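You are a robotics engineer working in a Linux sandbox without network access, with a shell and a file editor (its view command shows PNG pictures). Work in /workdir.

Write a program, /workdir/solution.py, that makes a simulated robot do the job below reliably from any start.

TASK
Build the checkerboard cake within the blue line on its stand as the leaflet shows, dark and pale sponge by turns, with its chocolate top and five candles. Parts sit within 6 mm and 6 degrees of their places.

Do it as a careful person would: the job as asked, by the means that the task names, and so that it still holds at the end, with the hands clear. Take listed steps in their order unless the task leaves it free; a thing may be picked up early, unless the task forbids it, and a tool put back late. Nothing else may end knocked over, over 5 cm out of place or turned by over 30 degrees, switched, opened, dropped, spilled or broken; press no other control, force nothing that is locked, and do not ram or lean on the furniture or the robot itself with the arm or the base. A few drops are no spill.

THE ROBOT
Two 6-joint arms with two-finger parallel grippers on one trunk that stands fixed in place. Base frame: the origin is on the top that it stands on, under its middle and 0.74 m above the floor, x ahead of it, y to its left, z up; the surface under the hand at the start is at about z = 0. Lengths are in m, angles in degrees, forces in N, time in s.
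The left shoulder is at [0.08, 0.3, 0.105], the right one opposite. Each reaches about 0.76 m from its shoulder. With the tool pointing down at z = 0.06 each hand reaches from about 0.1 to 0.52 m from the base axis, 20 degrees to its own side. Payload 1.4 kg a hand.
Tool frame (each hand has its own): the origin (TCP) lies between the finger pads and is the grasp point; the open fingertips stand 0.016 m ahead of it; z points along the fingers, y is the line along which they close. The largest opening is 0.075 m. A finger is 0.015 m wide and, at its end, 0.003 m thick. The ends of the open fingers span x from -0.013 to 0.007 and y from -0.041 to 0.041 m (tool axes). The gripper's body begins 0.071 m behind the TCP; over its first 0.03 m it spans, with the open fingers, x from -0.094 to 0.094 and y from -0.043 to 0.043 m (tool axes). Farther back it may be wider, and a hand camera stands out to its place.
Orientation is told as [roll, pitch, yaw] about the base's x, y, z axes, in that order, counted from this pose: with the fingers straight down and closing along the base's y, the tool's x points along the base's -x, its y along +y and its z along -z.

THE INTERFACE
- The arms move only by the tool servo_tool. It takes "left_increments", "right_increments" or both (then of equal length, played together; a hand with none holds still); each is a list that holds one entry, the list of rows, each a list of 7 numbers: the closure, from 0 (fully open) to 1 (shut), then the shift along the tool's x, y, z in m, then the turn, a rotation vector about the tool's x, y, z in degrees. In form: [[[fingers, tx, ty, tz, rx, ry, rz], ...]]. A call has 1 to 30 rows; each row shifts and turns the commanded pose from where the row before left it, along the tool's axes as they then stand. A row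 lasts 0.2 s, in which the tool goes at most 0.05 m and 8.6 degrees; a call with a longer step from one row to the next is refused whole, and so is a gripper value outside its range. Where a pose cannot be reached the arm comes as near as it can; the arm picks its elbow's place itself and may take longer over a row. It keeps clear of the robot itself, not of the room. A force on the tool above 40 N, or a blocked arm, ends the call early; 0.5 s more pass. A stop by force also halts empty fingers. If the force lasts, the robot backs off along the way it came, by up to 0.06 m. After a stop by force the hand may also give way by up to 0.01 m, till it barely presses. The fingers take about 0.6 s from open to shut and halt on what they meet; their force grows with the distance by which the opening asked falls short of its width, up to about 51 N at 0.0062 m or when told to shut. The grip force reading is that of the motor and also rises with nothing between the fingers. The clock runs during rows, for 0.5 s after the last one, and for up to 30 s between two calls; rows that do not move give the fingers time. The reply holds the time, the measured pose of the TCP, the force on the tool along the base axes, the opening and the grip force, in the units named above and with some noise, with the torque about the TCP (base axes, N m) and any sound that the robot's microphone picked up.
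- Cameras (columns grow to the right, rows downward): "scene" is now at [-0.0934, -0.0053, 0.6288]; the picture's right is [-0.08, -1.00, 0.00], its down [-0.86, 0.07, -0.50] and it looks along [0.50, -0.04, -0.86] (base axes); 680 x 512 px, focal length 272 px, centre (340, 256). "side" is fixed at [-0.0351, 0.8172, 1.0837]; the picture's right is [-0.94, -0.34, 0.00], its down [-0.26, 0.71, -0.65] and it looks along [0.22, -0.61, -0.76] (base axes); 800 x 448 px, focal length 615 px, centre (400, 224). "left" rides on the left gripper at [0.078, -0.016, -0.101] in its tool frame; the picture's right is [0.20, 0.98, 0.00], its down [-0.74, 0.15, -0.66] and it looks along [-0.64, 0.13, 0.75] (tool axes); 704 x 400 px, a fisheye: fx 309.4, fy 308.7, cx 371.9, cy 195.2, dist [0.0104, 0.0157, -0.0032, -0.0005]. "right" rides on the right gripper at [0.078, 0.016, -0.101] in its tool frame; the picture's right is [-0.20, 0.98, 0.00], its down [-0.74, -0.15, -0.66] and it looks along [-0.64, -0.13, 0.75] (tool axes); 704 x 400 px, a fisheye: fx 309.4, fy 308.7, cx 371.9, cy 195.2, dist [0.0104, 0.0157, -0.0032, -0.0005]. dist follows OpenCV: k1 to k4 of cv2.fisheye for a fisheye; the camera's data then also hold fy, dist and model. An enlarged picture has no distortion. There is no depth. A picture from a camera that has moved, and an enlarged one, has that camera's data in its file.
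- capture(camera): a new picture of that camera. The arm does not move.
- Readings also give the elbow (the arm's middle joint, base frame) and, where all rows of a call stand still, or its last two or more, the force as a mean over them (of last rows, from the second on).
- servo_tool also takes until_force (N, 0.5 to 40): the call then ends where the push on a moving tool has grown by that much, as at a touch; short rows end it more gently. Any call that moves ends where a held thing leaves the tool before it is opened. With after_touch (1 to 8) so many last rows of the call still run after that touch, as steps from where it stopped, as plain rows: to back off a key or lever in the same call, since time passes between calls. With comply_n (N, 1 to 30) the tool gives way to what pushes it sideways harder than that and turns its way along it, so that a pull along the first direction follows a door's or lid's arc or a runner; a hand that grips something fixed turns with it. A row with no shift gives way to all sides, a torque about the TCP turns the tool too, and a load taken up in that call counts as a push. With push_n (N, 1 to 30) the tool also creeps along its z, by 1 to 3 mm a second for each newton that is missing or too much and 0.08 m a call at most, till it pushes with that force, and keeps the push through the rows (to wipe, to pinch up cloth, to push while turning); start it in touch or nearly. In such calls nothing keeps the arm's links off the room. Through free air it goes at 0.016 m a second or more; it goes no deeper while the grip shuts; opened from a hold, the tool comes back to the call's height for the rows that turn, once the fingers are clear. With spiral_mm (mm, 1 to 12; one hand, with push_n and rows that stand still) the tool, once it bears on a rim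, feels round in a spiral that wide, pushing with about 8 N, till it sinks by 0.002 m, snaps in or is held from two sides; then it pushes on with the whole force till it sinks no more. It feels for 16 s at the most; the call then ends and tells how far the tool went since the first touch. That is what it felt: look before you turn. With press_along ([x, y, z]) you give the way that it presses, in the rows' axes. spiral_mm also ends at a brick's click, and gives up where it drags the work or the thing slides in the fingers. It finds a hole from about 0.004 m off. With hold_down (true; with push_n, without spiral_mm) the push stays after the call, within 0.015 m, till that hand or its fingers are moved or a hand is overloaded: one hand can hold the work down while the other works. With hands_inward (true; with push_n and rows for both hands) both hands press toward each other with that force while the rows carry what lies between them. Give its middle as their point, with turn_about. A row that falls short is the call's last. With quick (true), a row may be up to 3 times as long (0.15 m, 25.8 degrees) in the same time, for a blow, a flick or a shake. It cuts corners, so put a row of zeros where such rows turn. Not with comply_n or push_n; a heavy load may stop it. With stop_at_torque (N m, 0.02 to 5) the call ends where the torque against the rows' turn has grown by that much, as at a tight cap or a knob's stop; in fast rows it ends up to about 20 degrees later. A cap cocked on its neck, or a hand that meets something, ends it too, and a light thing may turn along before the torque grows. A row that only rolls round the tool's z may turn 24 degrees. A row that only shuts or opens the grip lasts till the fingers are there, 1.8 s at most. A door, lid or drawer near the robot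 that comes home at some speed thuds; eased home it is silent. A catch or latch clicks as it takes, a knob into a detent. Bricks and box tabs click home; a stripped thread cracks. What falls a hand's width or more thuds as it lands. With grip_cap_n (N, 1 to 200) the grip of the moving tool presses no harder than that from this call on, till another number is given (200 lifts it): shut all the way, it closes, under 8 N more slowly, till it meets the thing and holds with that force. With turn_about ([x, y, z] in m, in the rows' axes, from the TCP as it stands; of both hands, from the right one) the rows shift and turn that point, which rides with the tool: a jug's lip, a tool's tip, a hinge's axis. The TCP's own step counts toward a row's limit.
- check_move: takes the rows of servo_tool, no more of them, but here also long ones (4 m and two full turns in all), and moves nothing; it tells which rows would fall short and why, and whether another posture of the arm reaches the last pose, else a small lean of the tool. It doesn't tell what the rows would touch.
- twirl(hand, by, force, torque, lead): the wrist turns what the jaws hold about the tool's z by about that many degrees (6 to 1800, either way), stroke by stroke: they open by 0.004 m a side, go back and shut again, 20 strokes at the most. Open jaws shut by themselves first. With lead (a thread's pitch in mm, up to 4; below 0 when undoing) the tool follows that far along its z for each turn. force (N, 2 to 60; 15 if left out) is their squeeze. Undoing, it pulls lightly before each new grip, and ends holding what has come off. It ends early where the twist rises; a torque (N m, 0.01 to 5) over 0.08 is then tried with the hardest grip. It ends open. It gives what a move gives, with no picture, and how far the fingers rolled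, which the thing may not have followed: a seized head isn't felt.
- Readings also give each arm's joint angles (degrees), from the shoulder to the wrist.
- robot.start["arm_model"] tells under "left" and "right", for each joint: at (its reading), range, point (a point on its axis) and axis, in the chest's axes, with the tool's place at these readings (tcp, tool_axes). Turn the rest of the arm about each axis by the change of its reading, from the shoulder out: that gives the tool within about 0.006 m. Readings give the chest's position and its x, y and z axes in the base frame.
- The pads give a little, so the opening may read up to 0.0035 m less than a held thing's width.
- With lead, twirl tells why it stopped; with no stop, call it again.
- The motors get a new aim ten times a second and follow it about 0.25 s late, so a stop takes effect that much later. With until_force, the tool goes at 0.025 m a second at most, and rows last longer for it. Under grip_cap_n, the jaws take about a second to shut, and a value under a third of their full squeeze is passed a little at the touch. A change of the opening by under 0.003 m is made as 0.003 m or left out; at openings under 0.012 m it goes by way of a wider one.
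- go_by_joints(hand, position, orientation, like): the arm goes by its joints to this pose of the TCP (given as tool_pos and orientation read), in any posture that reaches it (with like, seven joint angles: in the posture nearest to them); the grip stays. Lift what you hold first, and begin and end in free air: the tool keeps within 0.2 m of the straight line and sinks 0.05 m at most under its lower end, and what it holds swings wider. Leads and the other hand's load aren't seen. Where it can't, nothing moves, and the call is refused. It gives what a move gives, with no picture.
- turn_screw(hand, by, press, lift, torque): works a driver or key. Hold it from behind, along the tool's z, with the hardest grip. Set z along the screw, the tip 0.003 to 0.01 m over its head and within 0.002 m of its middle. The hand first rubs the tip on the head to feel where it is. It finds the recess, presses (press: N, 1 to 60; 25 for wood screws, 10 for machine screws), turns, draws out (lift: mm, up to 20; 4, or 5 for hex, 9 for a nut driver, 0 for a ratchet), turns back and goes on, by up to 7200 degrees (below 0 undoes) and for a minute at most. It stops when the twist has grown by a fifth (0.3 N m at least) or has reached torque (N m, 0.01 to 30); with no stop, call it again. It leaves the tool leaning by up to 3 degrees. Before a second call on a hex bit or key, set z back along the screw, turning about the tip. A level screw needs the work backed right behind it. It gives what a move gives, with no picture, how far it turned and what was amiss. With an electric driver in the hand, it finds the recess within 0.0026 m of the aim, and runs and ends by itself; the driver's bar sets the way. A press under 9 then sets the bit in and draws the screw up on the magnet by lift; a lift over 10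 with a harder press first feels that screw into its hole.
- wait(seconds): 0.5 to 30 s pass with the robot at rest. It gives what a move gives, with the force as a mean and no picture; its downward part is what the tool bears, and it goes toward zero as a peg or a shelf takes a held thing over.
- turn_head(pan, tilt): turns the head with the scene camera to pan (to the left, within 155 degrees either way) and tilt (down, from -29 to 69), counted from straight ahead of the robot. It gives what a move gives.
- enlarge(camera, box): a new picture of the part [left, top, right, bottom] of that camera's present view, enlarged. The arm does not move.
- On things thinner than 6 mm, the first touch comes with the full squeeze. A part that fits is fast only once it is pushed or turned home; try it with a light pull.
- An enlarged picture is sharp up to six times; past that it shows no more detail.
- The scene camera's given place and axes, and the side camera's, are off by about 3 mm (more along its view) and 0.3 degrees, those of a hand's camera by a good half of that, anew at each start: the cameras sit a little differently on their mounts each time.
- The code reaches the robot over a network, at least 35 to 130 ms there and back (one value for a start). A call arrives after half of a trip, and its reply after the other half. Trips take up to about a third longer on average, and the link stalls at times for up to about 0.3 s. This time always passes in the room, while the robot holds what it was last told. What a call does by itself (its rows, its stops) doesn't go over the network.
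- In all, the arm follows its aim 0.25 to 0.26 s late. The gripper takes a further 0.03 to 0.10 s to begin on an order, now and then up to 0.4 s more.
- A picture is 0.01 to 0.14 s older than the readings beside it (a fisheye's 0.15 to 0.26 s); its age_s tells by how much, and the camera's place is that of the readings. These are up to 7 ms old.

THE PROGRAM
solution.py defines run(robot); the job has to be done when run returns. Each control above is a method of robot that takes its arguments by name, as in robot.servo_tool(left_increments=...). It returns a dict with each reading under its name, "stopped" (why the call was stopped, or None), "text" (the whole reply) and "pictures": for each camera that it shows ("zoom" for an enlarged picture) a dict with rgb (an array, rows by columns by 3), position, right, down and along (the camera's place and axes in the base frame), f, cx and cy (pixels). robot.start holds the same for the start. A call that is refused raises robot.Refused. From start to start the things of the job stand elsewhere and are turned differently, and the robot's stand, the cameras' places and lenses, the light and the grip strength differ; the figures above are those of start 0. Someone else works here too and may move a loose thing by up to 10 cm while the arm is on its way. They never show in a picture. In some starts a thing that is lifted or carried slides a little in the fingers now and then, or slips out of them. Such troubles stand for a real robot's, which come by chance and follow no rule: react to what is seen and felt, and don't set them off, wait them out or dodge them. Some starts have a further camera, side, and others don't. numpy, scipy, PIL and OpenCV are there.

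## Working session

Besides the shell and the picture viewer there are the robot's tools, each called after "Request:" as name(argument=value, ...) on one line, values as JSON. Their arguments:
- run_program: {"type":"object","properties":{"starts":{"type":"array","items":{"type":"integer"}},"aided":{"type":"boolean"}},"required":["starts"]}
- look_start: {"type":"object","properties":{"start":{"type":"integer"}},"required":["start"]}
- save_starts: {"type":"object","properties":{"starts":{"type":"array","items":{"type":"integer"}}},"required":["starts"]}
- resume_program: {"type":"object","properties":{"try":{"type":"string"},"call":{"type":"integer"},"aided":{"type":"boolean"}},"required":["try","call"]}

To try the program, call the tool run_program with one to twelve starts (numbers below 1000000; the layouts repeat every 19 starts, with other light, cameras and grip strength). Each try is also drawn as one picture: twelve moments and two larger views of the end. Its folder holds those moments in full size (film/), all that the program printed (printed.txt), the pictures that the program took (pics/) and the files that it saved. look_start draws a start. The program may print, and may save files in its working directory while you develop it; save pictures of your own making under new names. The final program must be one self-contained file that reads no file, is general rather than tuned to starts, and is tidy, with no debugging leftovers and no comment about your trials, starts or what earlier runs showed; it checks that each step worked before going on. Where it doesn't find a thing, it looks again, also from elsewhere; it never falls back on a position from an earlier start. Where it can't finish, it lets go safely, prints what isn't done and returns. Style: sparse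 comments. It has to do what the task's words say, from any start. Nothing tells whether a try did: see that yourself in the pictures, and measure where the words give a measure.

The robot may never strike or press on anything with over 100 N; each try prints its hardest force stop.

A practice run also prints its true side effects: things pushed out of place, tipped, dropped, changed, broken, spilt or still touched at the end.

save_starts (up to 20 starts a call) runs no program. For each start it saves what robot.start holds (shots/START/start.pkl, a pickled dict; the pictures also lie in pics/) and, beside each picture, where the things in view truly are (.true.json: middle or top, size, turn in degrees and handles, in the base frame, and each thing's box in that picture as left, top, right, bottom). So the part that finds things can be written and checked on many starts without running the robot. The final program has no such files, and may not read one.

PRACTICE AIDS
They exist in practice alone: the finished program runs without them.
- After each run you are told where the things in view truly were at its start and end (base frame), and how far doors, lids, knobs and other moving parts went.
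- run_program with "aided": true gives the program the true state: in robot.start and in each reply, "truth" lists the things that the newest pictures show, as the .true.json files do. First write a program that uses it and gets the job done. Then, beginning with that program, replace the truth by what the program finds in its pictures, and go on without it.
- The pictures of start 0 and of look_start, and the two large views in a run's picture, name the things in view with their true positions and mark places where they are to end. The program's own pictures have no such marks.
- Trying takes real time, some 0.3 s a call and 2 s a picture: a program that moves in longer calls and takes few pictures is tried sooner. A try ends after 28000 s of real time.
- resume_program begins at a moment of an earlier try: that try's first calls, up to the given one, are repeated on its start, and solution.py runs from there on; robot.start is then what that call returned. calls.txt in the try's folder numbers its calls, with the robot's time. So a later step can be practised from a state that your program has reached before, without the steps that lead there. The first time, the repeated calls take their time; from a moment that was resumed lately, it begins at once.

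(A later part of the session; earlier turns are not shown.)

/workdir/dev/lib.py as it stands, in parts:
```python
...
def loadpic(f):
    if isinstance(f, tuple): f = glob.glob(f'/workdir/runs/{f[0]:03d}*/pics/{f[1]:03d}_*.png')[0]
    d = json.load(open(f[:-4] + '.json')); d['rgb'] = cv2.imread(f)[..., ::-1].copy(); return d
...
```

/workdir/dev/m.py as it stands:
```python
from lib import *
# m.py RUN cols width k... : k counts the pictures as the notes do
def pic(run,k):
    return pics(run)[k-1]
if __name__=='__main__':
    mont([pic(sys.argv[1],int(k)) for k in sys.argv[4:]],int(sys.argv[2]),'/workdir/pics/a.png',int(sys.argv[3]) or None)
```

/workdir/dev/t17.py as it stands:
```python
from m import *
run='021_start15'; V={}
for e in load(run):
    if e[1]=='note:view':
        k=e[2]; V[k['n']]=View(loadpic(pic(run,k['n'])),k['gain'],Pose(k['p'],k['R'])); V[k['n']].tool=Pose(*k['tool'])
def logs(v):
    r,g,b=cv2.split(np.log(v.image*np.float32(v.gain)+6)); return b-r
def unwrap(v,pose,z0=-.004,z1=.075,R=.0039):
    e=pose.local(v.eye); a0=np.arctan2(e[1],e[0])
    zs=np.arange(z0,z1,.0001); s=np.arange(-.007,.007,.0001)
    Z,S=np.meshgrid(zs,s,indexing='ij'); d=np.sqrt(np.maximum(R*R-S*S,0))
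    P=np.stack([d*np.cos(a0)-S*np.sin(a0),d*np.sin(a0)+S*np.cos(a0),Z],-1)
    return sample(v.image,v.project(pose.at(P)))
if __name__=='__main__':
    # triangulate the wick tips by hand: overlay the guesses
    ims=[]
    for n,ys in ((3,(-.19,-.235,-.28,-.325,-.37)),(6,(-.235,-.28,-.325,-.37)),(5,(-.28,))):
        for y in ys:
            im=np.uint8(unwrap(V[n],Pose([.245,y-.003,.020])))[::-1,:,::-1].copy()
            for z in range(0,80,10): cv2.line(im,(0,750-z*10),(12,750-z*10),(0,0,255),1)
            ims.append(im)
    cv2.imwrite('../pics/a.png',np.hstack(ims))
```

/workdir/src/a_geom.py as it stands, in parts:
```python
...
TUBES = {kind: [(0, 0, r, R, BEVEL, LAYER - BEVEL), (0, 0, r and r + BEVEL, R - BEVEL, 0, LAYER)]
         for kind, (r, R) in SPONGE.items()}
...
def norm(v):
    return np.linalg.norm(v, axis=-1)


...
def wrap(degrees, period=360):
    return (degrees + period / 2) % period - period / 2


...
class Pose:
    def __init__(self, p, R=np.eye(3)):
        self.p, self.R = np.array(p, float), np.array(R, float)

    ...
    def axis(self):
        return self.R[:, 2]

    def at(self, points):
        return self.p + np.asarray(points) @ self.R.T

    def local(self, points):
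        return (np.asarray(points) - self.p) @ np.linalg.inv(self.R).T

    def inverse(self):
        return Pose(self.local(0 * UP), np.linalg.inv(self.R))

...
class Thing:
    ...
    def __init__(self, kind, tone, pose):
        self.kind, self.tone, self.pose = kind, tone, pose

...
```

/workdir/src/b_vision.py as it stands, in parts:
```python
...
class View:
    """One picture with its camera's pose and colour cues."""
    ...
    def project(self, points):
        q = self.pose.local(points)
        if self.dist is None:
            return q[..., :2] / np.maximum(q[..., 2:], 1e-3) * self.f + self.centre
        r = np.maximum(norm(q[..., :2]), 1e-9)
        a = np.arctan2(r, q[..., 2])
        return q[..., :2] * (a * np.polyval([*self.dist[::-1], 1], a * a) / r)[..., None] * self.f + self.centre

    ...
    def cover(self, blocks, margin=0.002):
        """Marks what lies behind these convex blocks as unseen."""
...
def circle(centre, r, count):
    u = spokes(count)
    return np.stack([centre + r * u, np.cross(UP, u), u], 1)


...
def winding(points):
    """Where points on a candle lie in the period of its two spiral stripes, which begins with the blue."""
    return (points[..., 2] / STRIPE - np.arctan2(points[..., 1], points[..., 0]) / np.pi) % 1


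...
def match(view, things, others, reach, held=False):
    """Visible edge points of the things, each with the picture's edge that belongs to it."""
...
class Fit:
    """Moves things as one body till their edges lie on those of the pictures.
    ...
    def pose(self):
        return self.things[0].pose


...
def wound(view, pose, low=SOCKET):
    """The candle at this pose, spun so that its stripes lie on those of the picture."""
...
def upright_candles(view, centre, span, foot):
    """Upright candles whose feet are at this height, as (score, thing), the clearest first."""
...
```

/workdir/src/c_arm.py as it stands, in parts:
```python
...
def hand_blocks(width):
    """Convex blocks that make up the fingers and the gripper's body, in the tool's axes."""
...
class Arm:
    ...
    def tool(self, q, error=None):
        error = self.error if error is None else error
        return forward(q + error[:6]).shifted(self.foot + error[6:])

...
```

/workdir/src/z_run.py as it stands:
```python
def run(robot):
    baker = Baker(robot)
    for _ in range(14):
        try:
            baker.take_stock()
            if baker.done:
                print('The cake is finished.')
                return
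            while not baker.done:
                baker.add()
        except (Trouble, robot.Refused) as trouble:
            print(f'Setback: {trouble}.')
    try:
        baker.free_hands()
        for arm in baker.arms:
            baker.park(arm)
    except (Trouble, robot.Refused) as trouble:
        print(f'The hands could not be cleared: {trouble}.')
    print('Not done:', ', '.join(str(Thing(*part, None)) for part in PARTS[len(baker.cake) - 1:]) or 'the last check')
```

View /workdir/pics/a.png

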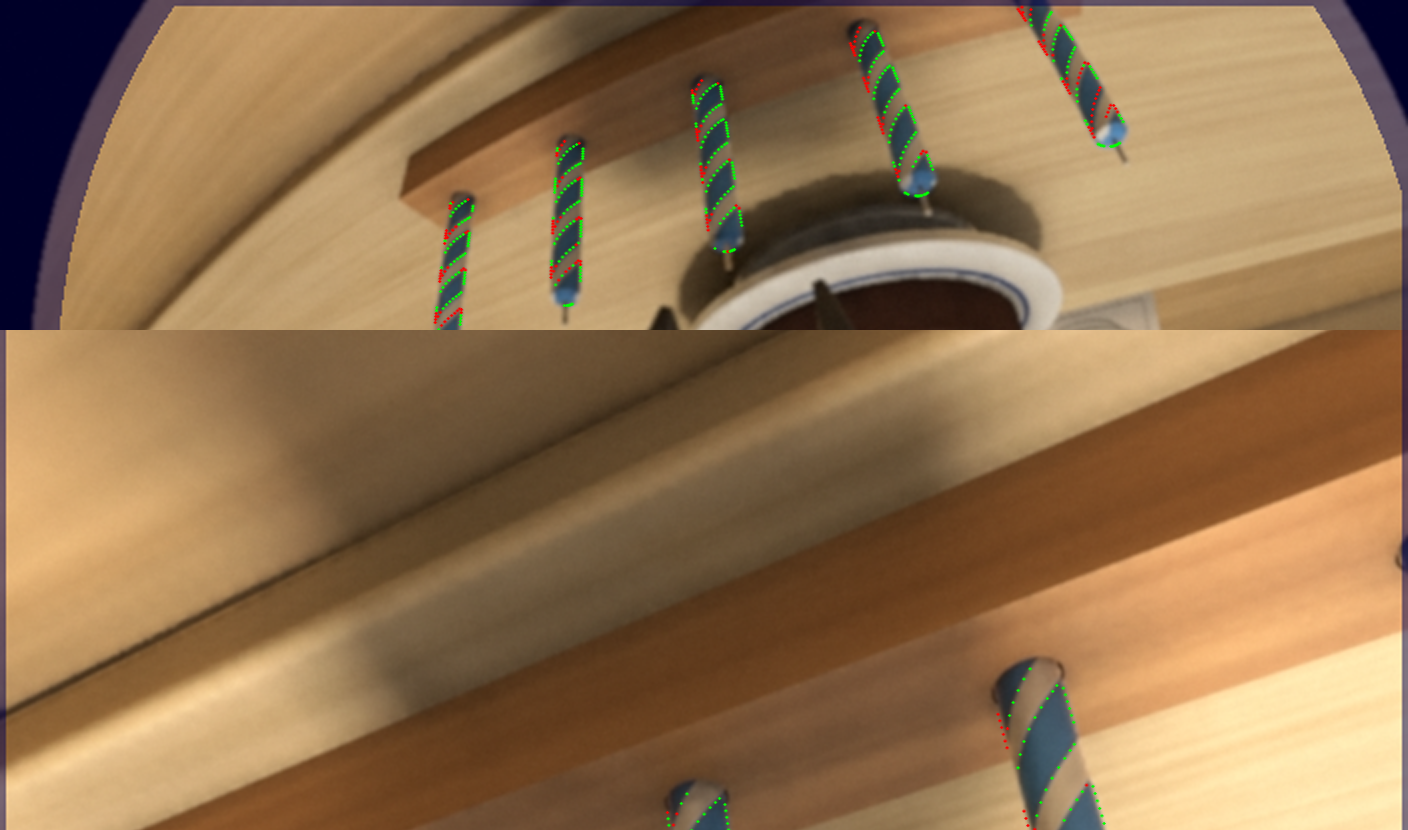

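```bash
cd /workdir/dev; cat > t19.py <<'E'
from t17 import *
G=Fit.__init__.__globals__
def setc(P,S,R):
    G['STRIPE'],G['BLUE_SHARE'],G['CANDLE_R']=P,S,R; TUBES['candle'][0]=(0,0,0,R,0,.069)
def resid(v,t,held=False):
    d=match(v,[t],(),.0006,held); e=((v.project(d[:,:3])-d[:,3:5])*d[:,5:7]).sum(1)/d[:,8]*1e3; P=t.pose.local(d[:,:3]); eye=t.pose.local(v.eye)
    phi=wrap(np.degrees(np.arctan2(P[:,1],P[:,0])-np.arctan2(eye[1],eye[0]))); w=winding(P); ok=(d[:,7]>.5)&(P[:,2]<.067)&(P[:,2]>.0005)
    fl=abs(phi)>80; lo=~fl&(abs(wrap(w*360))<5); hi=~fl&~lo
    m=lambda k: np.median(e[k&ok]) if (k&ok).any() else np.nan
    return 'flank %.3f %.3f  stripe %.3f %.3f  foot %.3f rms %.3f'%(m(fl&(phi>0)),m(fl&(phi<0)),m(lo),m(hi),np.median(e[(P[:,2]<.0005)&(d[:,7]>.5)]) if held else 0,np.sqrt(np.median(e[ok]**2)))
if __name__=='__main__':
  setc(*map(float,sys.argv[1:4]))
  for n in (2,3,4,6,5):
    v=V[n]; ps=[]
    for sc,t in sorted(upright_candles(v,np.array([.245,-.283,0]),.11,.020),key=lambda c:c[1].pose.p[1]):
        f=Fit([v],[t],(),np.array([.004,.004,.002]),1.5,(.003,.002,.001,.0007,.0005))
        ps.append(f.pose.at([0,0,.04])); print(n,'%.2f'%sc,f.pose.p*1e3,'q%.2f n%d'%(f.quality,f.count),np.degrees(f.pose.axis[:2]),resid(v,f.things[0]))
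    print('   spacing',norm(np.diff(ps,axis=0)[:,:2])*1e3)
E
python3 t19.py .01455 .6 .00375
```

```text
2 0.97 [ 243.21 -372.36   21.42] q0.71 n80 [ 1.29 -0.27] flank 0.024 -0.024  stripe -0.034 0.015  foot 0.000 rms 0.110
2 1.07 [ 242.66 -327.11   21.58] q0.73 n85 [ 1.43 -0.12] flank -0.067 -0.021  stripe -0.024 0.013  foot 0.000 rms 0.073
2 1.11 [ 242.47 -282.27   21.96] q0.75 n90 [1.47 0.03] flank -0.011 -0.043  stripe 0.015 0.055  foot 0.000 rms 0.095
2 1.08 [ 242.91 -237.84   21.69] q0.74 n93 [1.6  0.38] flank 0.000 -0.000  stripe 0.004 0.016  foot 0.000 rms 0.041
2 0.96 [ 244.2  -193.     20.84] q0.69 n73 [0.89 0.81] flank 0.520 -0.061  stripe -0.059 -0.077  foot 0.000 rms 0.093
   spacing [45.35 44.95 44.69 45.13]
3 1.09 [ 242.59 -371.52   22.  ] q0.72 n80 [ 1.47 -0.44] flank -0.016 -0.003  stripe -0.017 0.038  foot 0.000 rms 0.080
3 1.10 [ 242.49 -326.76   21.85] q0.74 n87 [ 1.54 -0.29] flank 0.053 0.007  stripe 0.007 0.064  foot 0.000 rms 0.066
3 1.13 [ 242.88 -282.5    22.02] q0.72 n86 [1.56 0.24] flank -0.040 -0.029  stripe 0.013 0.076  foot 0.000 rms 0.083
3 1.10 [ 242.55 -237.81   22.14] q0.75 n96 [1.48 0.43] flank -0.040 -0.016  stripe 0.005 0.039  foot 0.000 rms 0.055
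3 1.10 [ 241.78 -193.74   22.61] q0.79 n98 [1.02 0.5 ] flank 0.048 -0.021  stripe -0.027 0.001  foot 0.000 rms 0.042
   spacing [44.86 44.64 44.82 44.13]
4 1.06 [ 243.12 -371.61   21.97] q0.70 n80 [0.99 0.25] flank 0.009 0.034  stripe -0.057 -0.084  foot 0.000 rms 0.106
4 0.83 [ 241.74 -325.7    19.96] q0.50 n63 [0.68 0.29] flank 0.094 0.028  stripe -0.049 -0.055  foot 0.000 rms 0.079
4 1.10 [ 242.55 -281.98   23.42] q0.71 n84 [0.9  0.41] flank 0.011 -0.007  stripe 0.002 0.027  foot 0.000 rms 0.069
4 1.09 [ 242.55 -237.73   22.33] q0.70 n88 [0.77 0.52] flank 0.059 -0.026  stripe -0.044 -0.019  foot 0.000 rms 0.070
4 1.05 [ 242.63 -193.49   22.17] q0.68 n85 [0.86 0.53] flank 0.077 -0.002  stripe -0.066 -0.045  foot 0.000 rms 0.064
   spacing [45.96 43.81 44.32 44.25]
6 1.23 [ 241.7  -369.61   22.64] q0.78 n90 [ 1.   -0.04] flank 0.009 -0.007  stripe -0.046 -0.042  foot 0.000 rms 0.052
6 0.92 [ 242.01 -325.82   20.84] q0.60 n72 [1.13 0.06] flank 0.030 -0.020  stripe -0.052 -0.039  foot 0.000 rms 0.054
6 1.16 [ 241.62 -281.44   23.64] q0.76 n90 [0.76 0.26] flank 0.026 0.008  stripe -0.036 -0.040  foot 0.000 rms 0.046
6 1.20 [ 242.04 -237.64   22.72] q0.78 n97 [0.3  0.53] flank 0.012 -0.007  stripe -0.033 -0.051  foot 0.000 rms 0.071
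   spacing [43.86 44.52 43.99]
5 1.04 [ 241.2  -325.06   20.63] q0.84 n94 [0.81 0.08] flank -0.029 -0.060  stripe -0.095 -0.062  foot 0.000 rms 0.057
5 1.26 [ 241.01 -281.17   21.41] q0.86 n110 [0.21 0.39] flank -0.002 -0.014  stripe -0.065 -0.075  foot 0.000 rms 0.064
   spacing [44.11]
```

```bash
cd /workdir/dev; cat > t20.py <<'E'
from t19 import *
setc(*map(float,sys.argv[1:4]))
v=V[4]; t=[t for s,t in upright_candles(v,np.array([.245,-.283,0]),.02,.020)][0]
f=Fit([v,V[5]],[t],(),np.array([.004,.004,.002]),1.5,(.003,.002,.001,.0007,.0005)); held=v.tool.inverse()*f.pose
print('before',held.p*1e3,np.degrees(held.axis[:2]))
ims=[]
for ns in ((7,),(8,),(9,),(10,),(11,),(12,),(7,8),(10,11)):
  for mask in (0,1):
    vs=[View(loadpic(pic(run,n)),V[n].gain,V[n].pose) for n in ns]; tool=V[ns[0]].tool
    if mask:
        for v in vs: v.cover([tool.at(b) for b in hand_blocks(.0053)],.0005)
    t=wound(vs[0],tool*held,0)
    f=Fit(vs,[t],(),.003,3,(.003,.002,.001,.0007,.0005),jaws=tool); h=tool.inverse()*f.pose
    print(ns,mask,'q%.2f n%d'%(f.quality,f.count),h.p*1e3,np.degrees(h.axis[:2]),f.spread[:3]*1e3,np.degrees(f.spread[3:5]),resid(vs[-1],f.things[0],True))
    if ns in ((8,),(11,)):
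        v=vs[0]; im=cv2.resize(np.uint8(255*(v.rgb[...,::-1]/255.)**.6),None,fx=2,fy=2,interpolation=cv2.INTER_CUBIC)
        d=match(v,f.things,(),.0005,True); uv=v.project(d[:,:3]); e=((uv-d[:,3:5])*d[:,5:7]).sum(1)
        for u,c,r in zip(uv,d[:,7],e): cv2.circle(im,tuple(np.int32(np.round(((u+.5)*2-.5)*16))),26,(0,255,0) if c>.5 and abs(r)<1 else (0,0,255),-1,cv2.LINE_AA,4)
        ims.append(im[370:1350,580:850])
cv2.imwrite('../pics/a.png',np.hstack(ims))
E
python3 t19.py .0147 .6 .00378 | grep spacing; python3 t20.py .0147 .6 .00378
```

```text
   spacing [45.37 45.17 44.91 45.29]
   spacing [45.07 44.89 45.06 44.43]
   spacing [46.1  44.17 44.63 44.64]
   spacing [44.42 44.75 44.26]
   spacing [44.18]
before [23.98  0.2  48.76] [-27.08   0.51]
(7,) 0 q0.58 n98 [24.22 -0.36 51.14] [-26.88   0.52] [0.56 0.79 0.78] [1.34 0.7 ] flank -0.225 0.016  stripe -0.016 0.002  foot 0.262 rms 0.085
(7,) 1 q0.67 n71 [24.14 -0.35 50.16] [-26.53   0.75] [0.76 1.01 1.22] [1.3  0.84] flank -0.077 -0.028  stripe 0.011 -0.005  foot 0.039 rms 0.051
(8,) 0 q0.70 n122 [25.19  0.01 49.86] [-27.03   0.04] [0.27 0.43 0.44] [0.79 0.34] flank 0.004 -0.014  stripe -0.055 -0.065  foot 0.876 rms 0.064
(8,) 1 q0.90 n88 [24.34  0.09 47.26] [-26.93  -0.01] [0.47 0.71 0.85] [0.78 0.62] flank 0.000 0.003  stripe -0.049 -0.065  foot 0.005 rms 0.057
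(9,) 0 q0.93 n48 [24.33  0.1  47.59] [-27.32  -0.1 ] [0.72 1.05 1.26] [1.12 1.02] flank -0.040 -0.018  stripe -0.051 -0.085  foot -0.005 rms 0.057
(9,) 1 q0.93 n48 [24.33  0.1  47.59] [-27.32  -0.1 ] [0.72 1.05 1.26] [1.12 1.02] flank -0.040 -0.018  stripe -0.051 -0.085  foot -0.005 rms 0.057
(10,) 0 q0.48 n79 [24.17 -0.18 48.69] [-27.73  -0.2 ] [0.73 0.97 1.06] [1.32 0.91] flank 0.212 0.062  stripe 0.019 -0.009  foot -0.057 rms 0.068
(10,) 1 q0.62 n62 [24.08 -0.18 48.39] [-27.66  -0.23] [0.84 1.14 1.86] [1.29 1.07] flank 0.256 0.004  stripe 0.023 0.007  foot -0.065 rms 0.049
(11,) 0 q0.68 n113 [24.09  0.11 47.9 ] [-27.49  -0.24] [0.32 0.48 0.6 ] [0.67 0.51] flank 0.028 -0.001  stripe -0.054 -0.057  foot 0.007 rms 0.049
(11,) 1 q0.84 n84 [24.21  0.15 47.55] [-27.41  -0.29] [0.45 0.66 0.8 ] [0.73 0.57] flank 0.009 0.006  stripe -0.052 -0.059  foot 0.006 rms 0.037
(12,) 0 q0.57 n97 [25.87  0.03 51.72] [-27.64  -0.24] [0.39 0.58 0.52] [0.98 0.27] flank 0.112 0.034  stripe -0.029 -0.017  foot nan rms 0.042
(12,) 1 q0.72 n73 [24.    0.05 47.94] [-27.61  -0.32] [0.53 0.8  1.  ] [0.87 0.67] flank 0.122 0.008  stripe -0.026 -0.013  foot 0.010 rms 0.026
(7, 8) 0 q0.64 n220 [25.06 -0.04 50.09] [-27.06   0.06] [0.26 0.39 0.4 ] [0.72 0.33] flank 0.003 -0.039  stripe -0.033 -0.097  foot 0.876 rms 0.057
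(7, 8) 1 q0.79 n157 [24.23  0.02 47.57] [-26.77   0.13] [0.45 0.63 0.78] [0.7  0.56] flank -0.001 -0.012  stripe -0.032 -0.099  foot 0.024 rms 0.042
(10, 11) 0 q0.57 n193 [23.97  0.05 48.17] [-27.58  -0.23] [0.31 0.43 0.55] [0.62 0.49] flank 0.027 -0.028  stripe -0.023 -0.096  foot 0.009 rms 0.044
(10, 11) 1 q0.72 n144 [24.08  0.09 47.87] [-27.49  -0.28] [0.44 0.61 0.75] [0.69 0.56] flank 0.019 -0.033  stripe -0.021 -0.097  foot 0.001 rms 0.035
numpy/_core/fromnumeric.py:3860: RuntimeWarning: Mean of empty slice.
  return _methods._mean(a, axis=axis, dtype=dtype,
numpy/_core/_methods.py:144: RuntimeWarning: invalid value encountered in scalar divide
  ret = ret.dtype.type(ret / rcount)
```

View /workdir/pics/a.png

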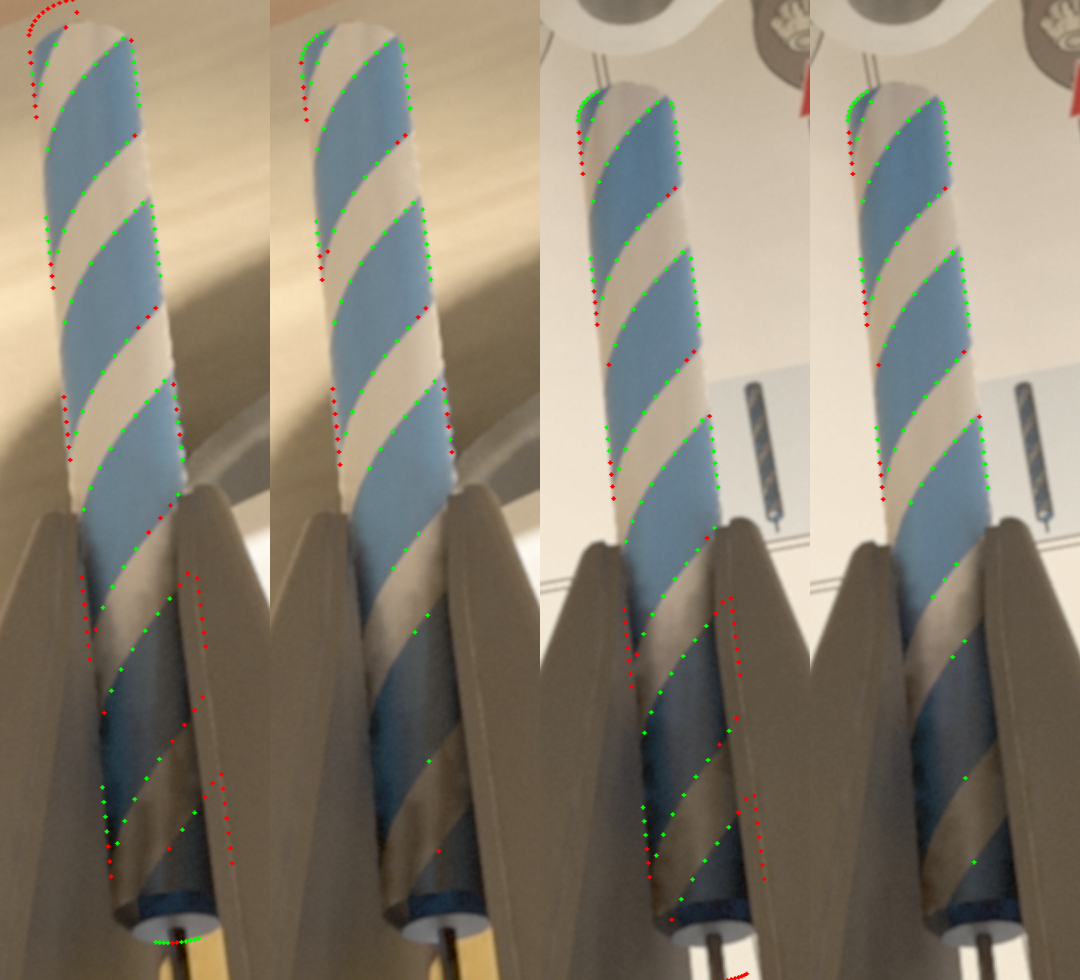

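```bash
cd /workdir; wc -l src/*.py dev/*.py build.py; cat build.py; cat src/a_geom.py
```

```text
   158 src/a_geom.py
   369 src/b_vision.py
   227 src/c_arm.py
   189 src/d_table.py
   346 src/e_baker.py
    19 src/z_run.py
    18 dev/an1.py
    12 dev/an2.py
    12 dev/an3.py
    12 dev/col.py
    31 dev/col2.py
    25 dev/devlog.py
    24 dev/e1.py
   292 dev/e2.py
    25 dev/e3.py
     4 dev/e4.py
    14 dev/e5.py
    21 dev/e6.py
    55 dev/e7.py
    75 dev/hooks.py
    33 dev/kin.py
    33 dev/lib.py
     6 dev/m.py
    57 dev/meas.py
    28 dev/meas2.py
    22 dev/meas3.py
    23 dev/meas4.py
    12 dev/mont.py
    23 dev/mot0.py
    21 dev/replay.py
    10 dev/sub.py
    14 dev/t1.py
     8 dev/t10.py
    10 dev/t11.py
    19 dev/t12.py
     8 dev/t13.py
     9 dev/t14.py
    12 dev/t15.py
    13 dev/t16.py
    22 dev/t17.py
    15 dev/t18.py
    18 dev/t19.py
    24 dev/t2.py
    20 dev/t20.py
    22 dev/t3.py
    16 dev/t4.py
    28 dev/t5.py
     8 dev/t6.py
    30 dev/t7.py
     7 dev/t8.py
    16 dev/t9.py
    29 dev/vis0.py
    26 dev/x_candle.py
    39 dev/x_carry.py
    16 dev/x_full.py
    39 dev/x_grip.py
    16 dev/x_layer.py
    15 dev/x_survey.py
    20 build.py
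  2715 total
import glob, sys, re
parts = [open(f).read().strip('\n') for f in sorted(glob.glob('/workdir/src/[a-y]_*.py'))]
mode = sys.argv[1] if len(sys.argv) > 1 else 'final'
if mode == 'final':
    text = '\n\n\n'.join(parts + [open('/workdir/src/z_run.py').read().strip('\n')]) + '\n'
    text = ''.join(l for l in text.splitlines(True) if not l.rstrip().endswith('#dev'))
else:
    text = '\n\n\n'.join(parts + [open('/workdir/dev/hooks.py').read(), open(f'/workdir/dev/{mode}.py').read()])
    if len(sys.argv) > 2:
        import pickle, base64
        f = open(glob.glob(f'/workdir/runs/{sys.argv[2]}*/log.pkl')[0], 'rb'); states = []
        try:
            while True:
                e = pickle.load(f)
                if e[1] == 'note:state': states.append((e[0], e[2]['state']))
        except EOFError: pass
        print([(n, len(s['cake']) - 1) for n, s in states])
        text += f'RESUME = {base64.b64encode(pickle.dumps(dict(states)[int(sys.argv[3])]))!r}\n'
open('/workdir/solution.py', 'w').write(text)
compile(text, 'solution.py', 'exec'); print(mode, text.count('\n'), 'lines')
"""Builds the checkerboard cake: three sponge layers, the chocolate top and five candles.

The head camera maps the table. Every grasp and every placement is then measured in the hand camera by fitting
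the parts' known shapes to their edges, because the arms' readings are too coarse for the fits between the parts.
"""
from collections import namedtuple
from contextlib import suppress

import cv2
import numpy as np
from scipy.ndimage import gaussian_filter1d, maximum_filter
from scipy.optimize import least_squares
from scipy.spatial.transform import Rotation

UP = np.array([0., 0., 1.])
DOWN = np.diag([-1., 1., -1.])
BOARD_Z, RACK_Z, PLATE_Z = 0.014, 0.019, 0.054
LAYER, BEVEL = 0.026, 0.002
SPONGE = {'large': (0.0487, 0.072), 'small': (0.0245, 0.0474), 'round': (0., 0.0234)}
LINE_R, PLATE_R = 0.0767, 0.096
DISC_R, DISC_H, KNOB_R, KNOB_H = 0.073, 0.004, 0.0194, 0.0202
HOLE_R, HOLE_H, HOLE_DEPTH = 0.0044, 0.0182, 0.014
HOLES = np.array([[0.055 * np.cos(a), 0.055 * np.sin(a), HOLE_H] for a in np.arange(5) * 0.4 * np.pi])
CANDLE_R, CANDLE_L, SOCKET = 0.0038, 0.07, 0.018
STRIPE, BLUE_SHARE = 0.014, 0.6

# Upright tubes (x, y, inner radius, outer radius, foot, top) that make up each thing.
TUBES = {kind: [(0, 0, r, R, BEVEL, LAYER - BEVEL), (0, 0, r and r + BEVEL, R - BEVEL, 0, LAYER)]
         for kind, (r, R) in SPONGE.items()}
TUBES['stand'] = [(0, 0, 0, PLATE_R, BOARD_Z - PLATE_Z, 0)]
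TUBES['top'] = [(0, 0, 0, DISC_R, 0, DISC_H), (0, 0, 0, KNOB_R, 0, KNOB_H), (0, 0, 0, 0.008, 0, KNOB_H + 0.004)]
TUBES['top'] += [(x, y, 0, r, 0, h) for x, y, _ in HOLES for r, h in ((0.013, 0.011), (0.008, HOLE_H))]
TUBES['candle'] = [(0, 0, 0, CANDLE_R, 0, CANDLE_L - 0.001), (0, 0, 0, 0.0005, 0, CANDLE_L + 0.007)]
TUBES['post'] = [(0, 0, 0, 0.045, 0, 0.15)]
NOUNS = {'large': 'large ring', 'small': 'small ring'}


class Trouble(Exception):
    """A step did not work."""


def norm(v):
    return np.linalg.norm(v, axis=-1)


def unit(v):
    return v / np.maximum(norm(v), 1e-12)[..., None]


def ramp(x, lo, hi):
    return np.clip((x - lo) / (hi - lo), 0, 1)


def wrap(degrees, period=360):
    return (degrees + period / 2) % period - period / 2


def turn(v):
    return Rotation.from_rotvec(v).as_matrix()


def turn_vector(R):
    return Rotation.from_matrix(R).as_rotvec()


def angle(a, b):
    return np.degrees(np.arctan2(norm(np.cross(a, b)), np.dot(a, b)))


def align(a, b):
    """The smallest rotation that takes direction a to direction b."""
    return turn(unit(np.cross(a, b)) * np.radians(angle(a, b)))


def heading(v):
    return np.degrees(np.arctan2(v[1], v[0]))


def attitude(yaw, lean):
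    """Tool axes, with the fingers leaning away from the hand's camera."""
    return Rotation.from_euler('yz', [-lean, yaw], degrees=True).as_matrix() @ DOWN


class Pose:
    def __init__(self, p, R=np.eye(3)):
        self.p, self.R = np.array(p, float), np.array(R, float)

    def __mul__(self, other):
        return Pose(self.at(other.p), self.R @ other.R)

    @property
    def axis(self):
        return self.R[:, 2]

    def at(self, points):
        return self.p + np.asarray(points) @ self.R.T

    def local(self, points):
        return (np.asarray(points) - self.p) @ np.linalg.inv(self.R).T

    def inverse(self):
        return Pose(self.local(0 * UP), np.linalg.inv(self.R))

    def shifted(self, step):
        return Pose(self.p + step, self.R)

    def spun(self, degrees):
        return Pose(self.p, self.R @ turn(UP * np.radians(degrees)))

    def towards(self, other, share):
        return Pose(self.p + share * (other.p - self.p), self.R @ turn(share * turn_vector(self.R.T @ other.R)))


class Thing:
    """A part, with the pose of the middle of its foot (for the stand: of its plate)."""

    def __init__(self, kind, tone, pose):
        self.kind, self.tone, self.pose = kind, tone, pose

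    def __str__(self):
        return f'{self.tone} {NOUNS.get(self.kind, self.kind)}' if self.tone else self.kind

    def put(self, pose):
        return Thing(self.kind, self.tone, pose)

    @property
    def radius(self):
        return TUBES[self.kind][0][3]

    def gap(self, points):
        """Distance of each point from the thing."""
        P = self.pose.local(points)
        x, y, r, R, z0, z1 = np.array(TUBES[self.kind]).T
        rho = np.hypot(P[..., :1] - x, P[..., 1:2] - y)
        side = np.maximum(rho - R, np.where(r > 0, r - rho, -1))
        along = np.maximum(P[..., 2:] - z1, z0 - P[..., 2:])
        return (np.hypot(np.maximum(side, 0), np.maximum(along, 0)) + np.minimum(np.maximum(side, along), 0)).min(-1)

    def entry(self, eye, points, slack=0.0004):
        """Where the line from the eye through each point enters the thing: 1 is at the point, infinity is never."""
        o = self.pose.local(eye)
        dx, dy, dz = (self.pose.local(points) - o).T[..., None] + 1e-9
        x, y, r, R, z0, z1 = np.array(TUBES[self.kind]).T
        a, b = (z0 + slack - o[2]) / dz, (z1 - slack - o[2]) / dz
        flat = dx ** 2 + dy ** 2
        middle = ((x - o[0]) * dx + (y - o[1]) * dy) / flat
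        miss = (o[0] + middle * dx - x) ** 2 + (o[1] + middle * dy - y) ** 2
        inner, outer = (np.sqrt(np.maximum(radius ** 2 - miss, 0) / flat) for radius in (r + slack * (r > 0), R - slack))
        start, end = np.maximum(np.minimum(a, b), middle - outer), np.minimum(np.maximum(a, b), middle + outer)
        start = np.where(abs(start - middle) < inner, middle + inner, start)
        return np.where((start < end) & (end > 0), start, np.inf).min(1)

    def hull(self):
        a = np.linspace(0, 2 * np.pi, 8 if self.kind == 'candle' else 32, endpoint=False)
        _, _, _, R, z0, z1 = TUBES[self.kind][0]
        return self.pose.at(np.vstack([np.c_[R * np.cos(a), R * np.sin(a), z + 0 * a] for z in (z0, z1)]))
```

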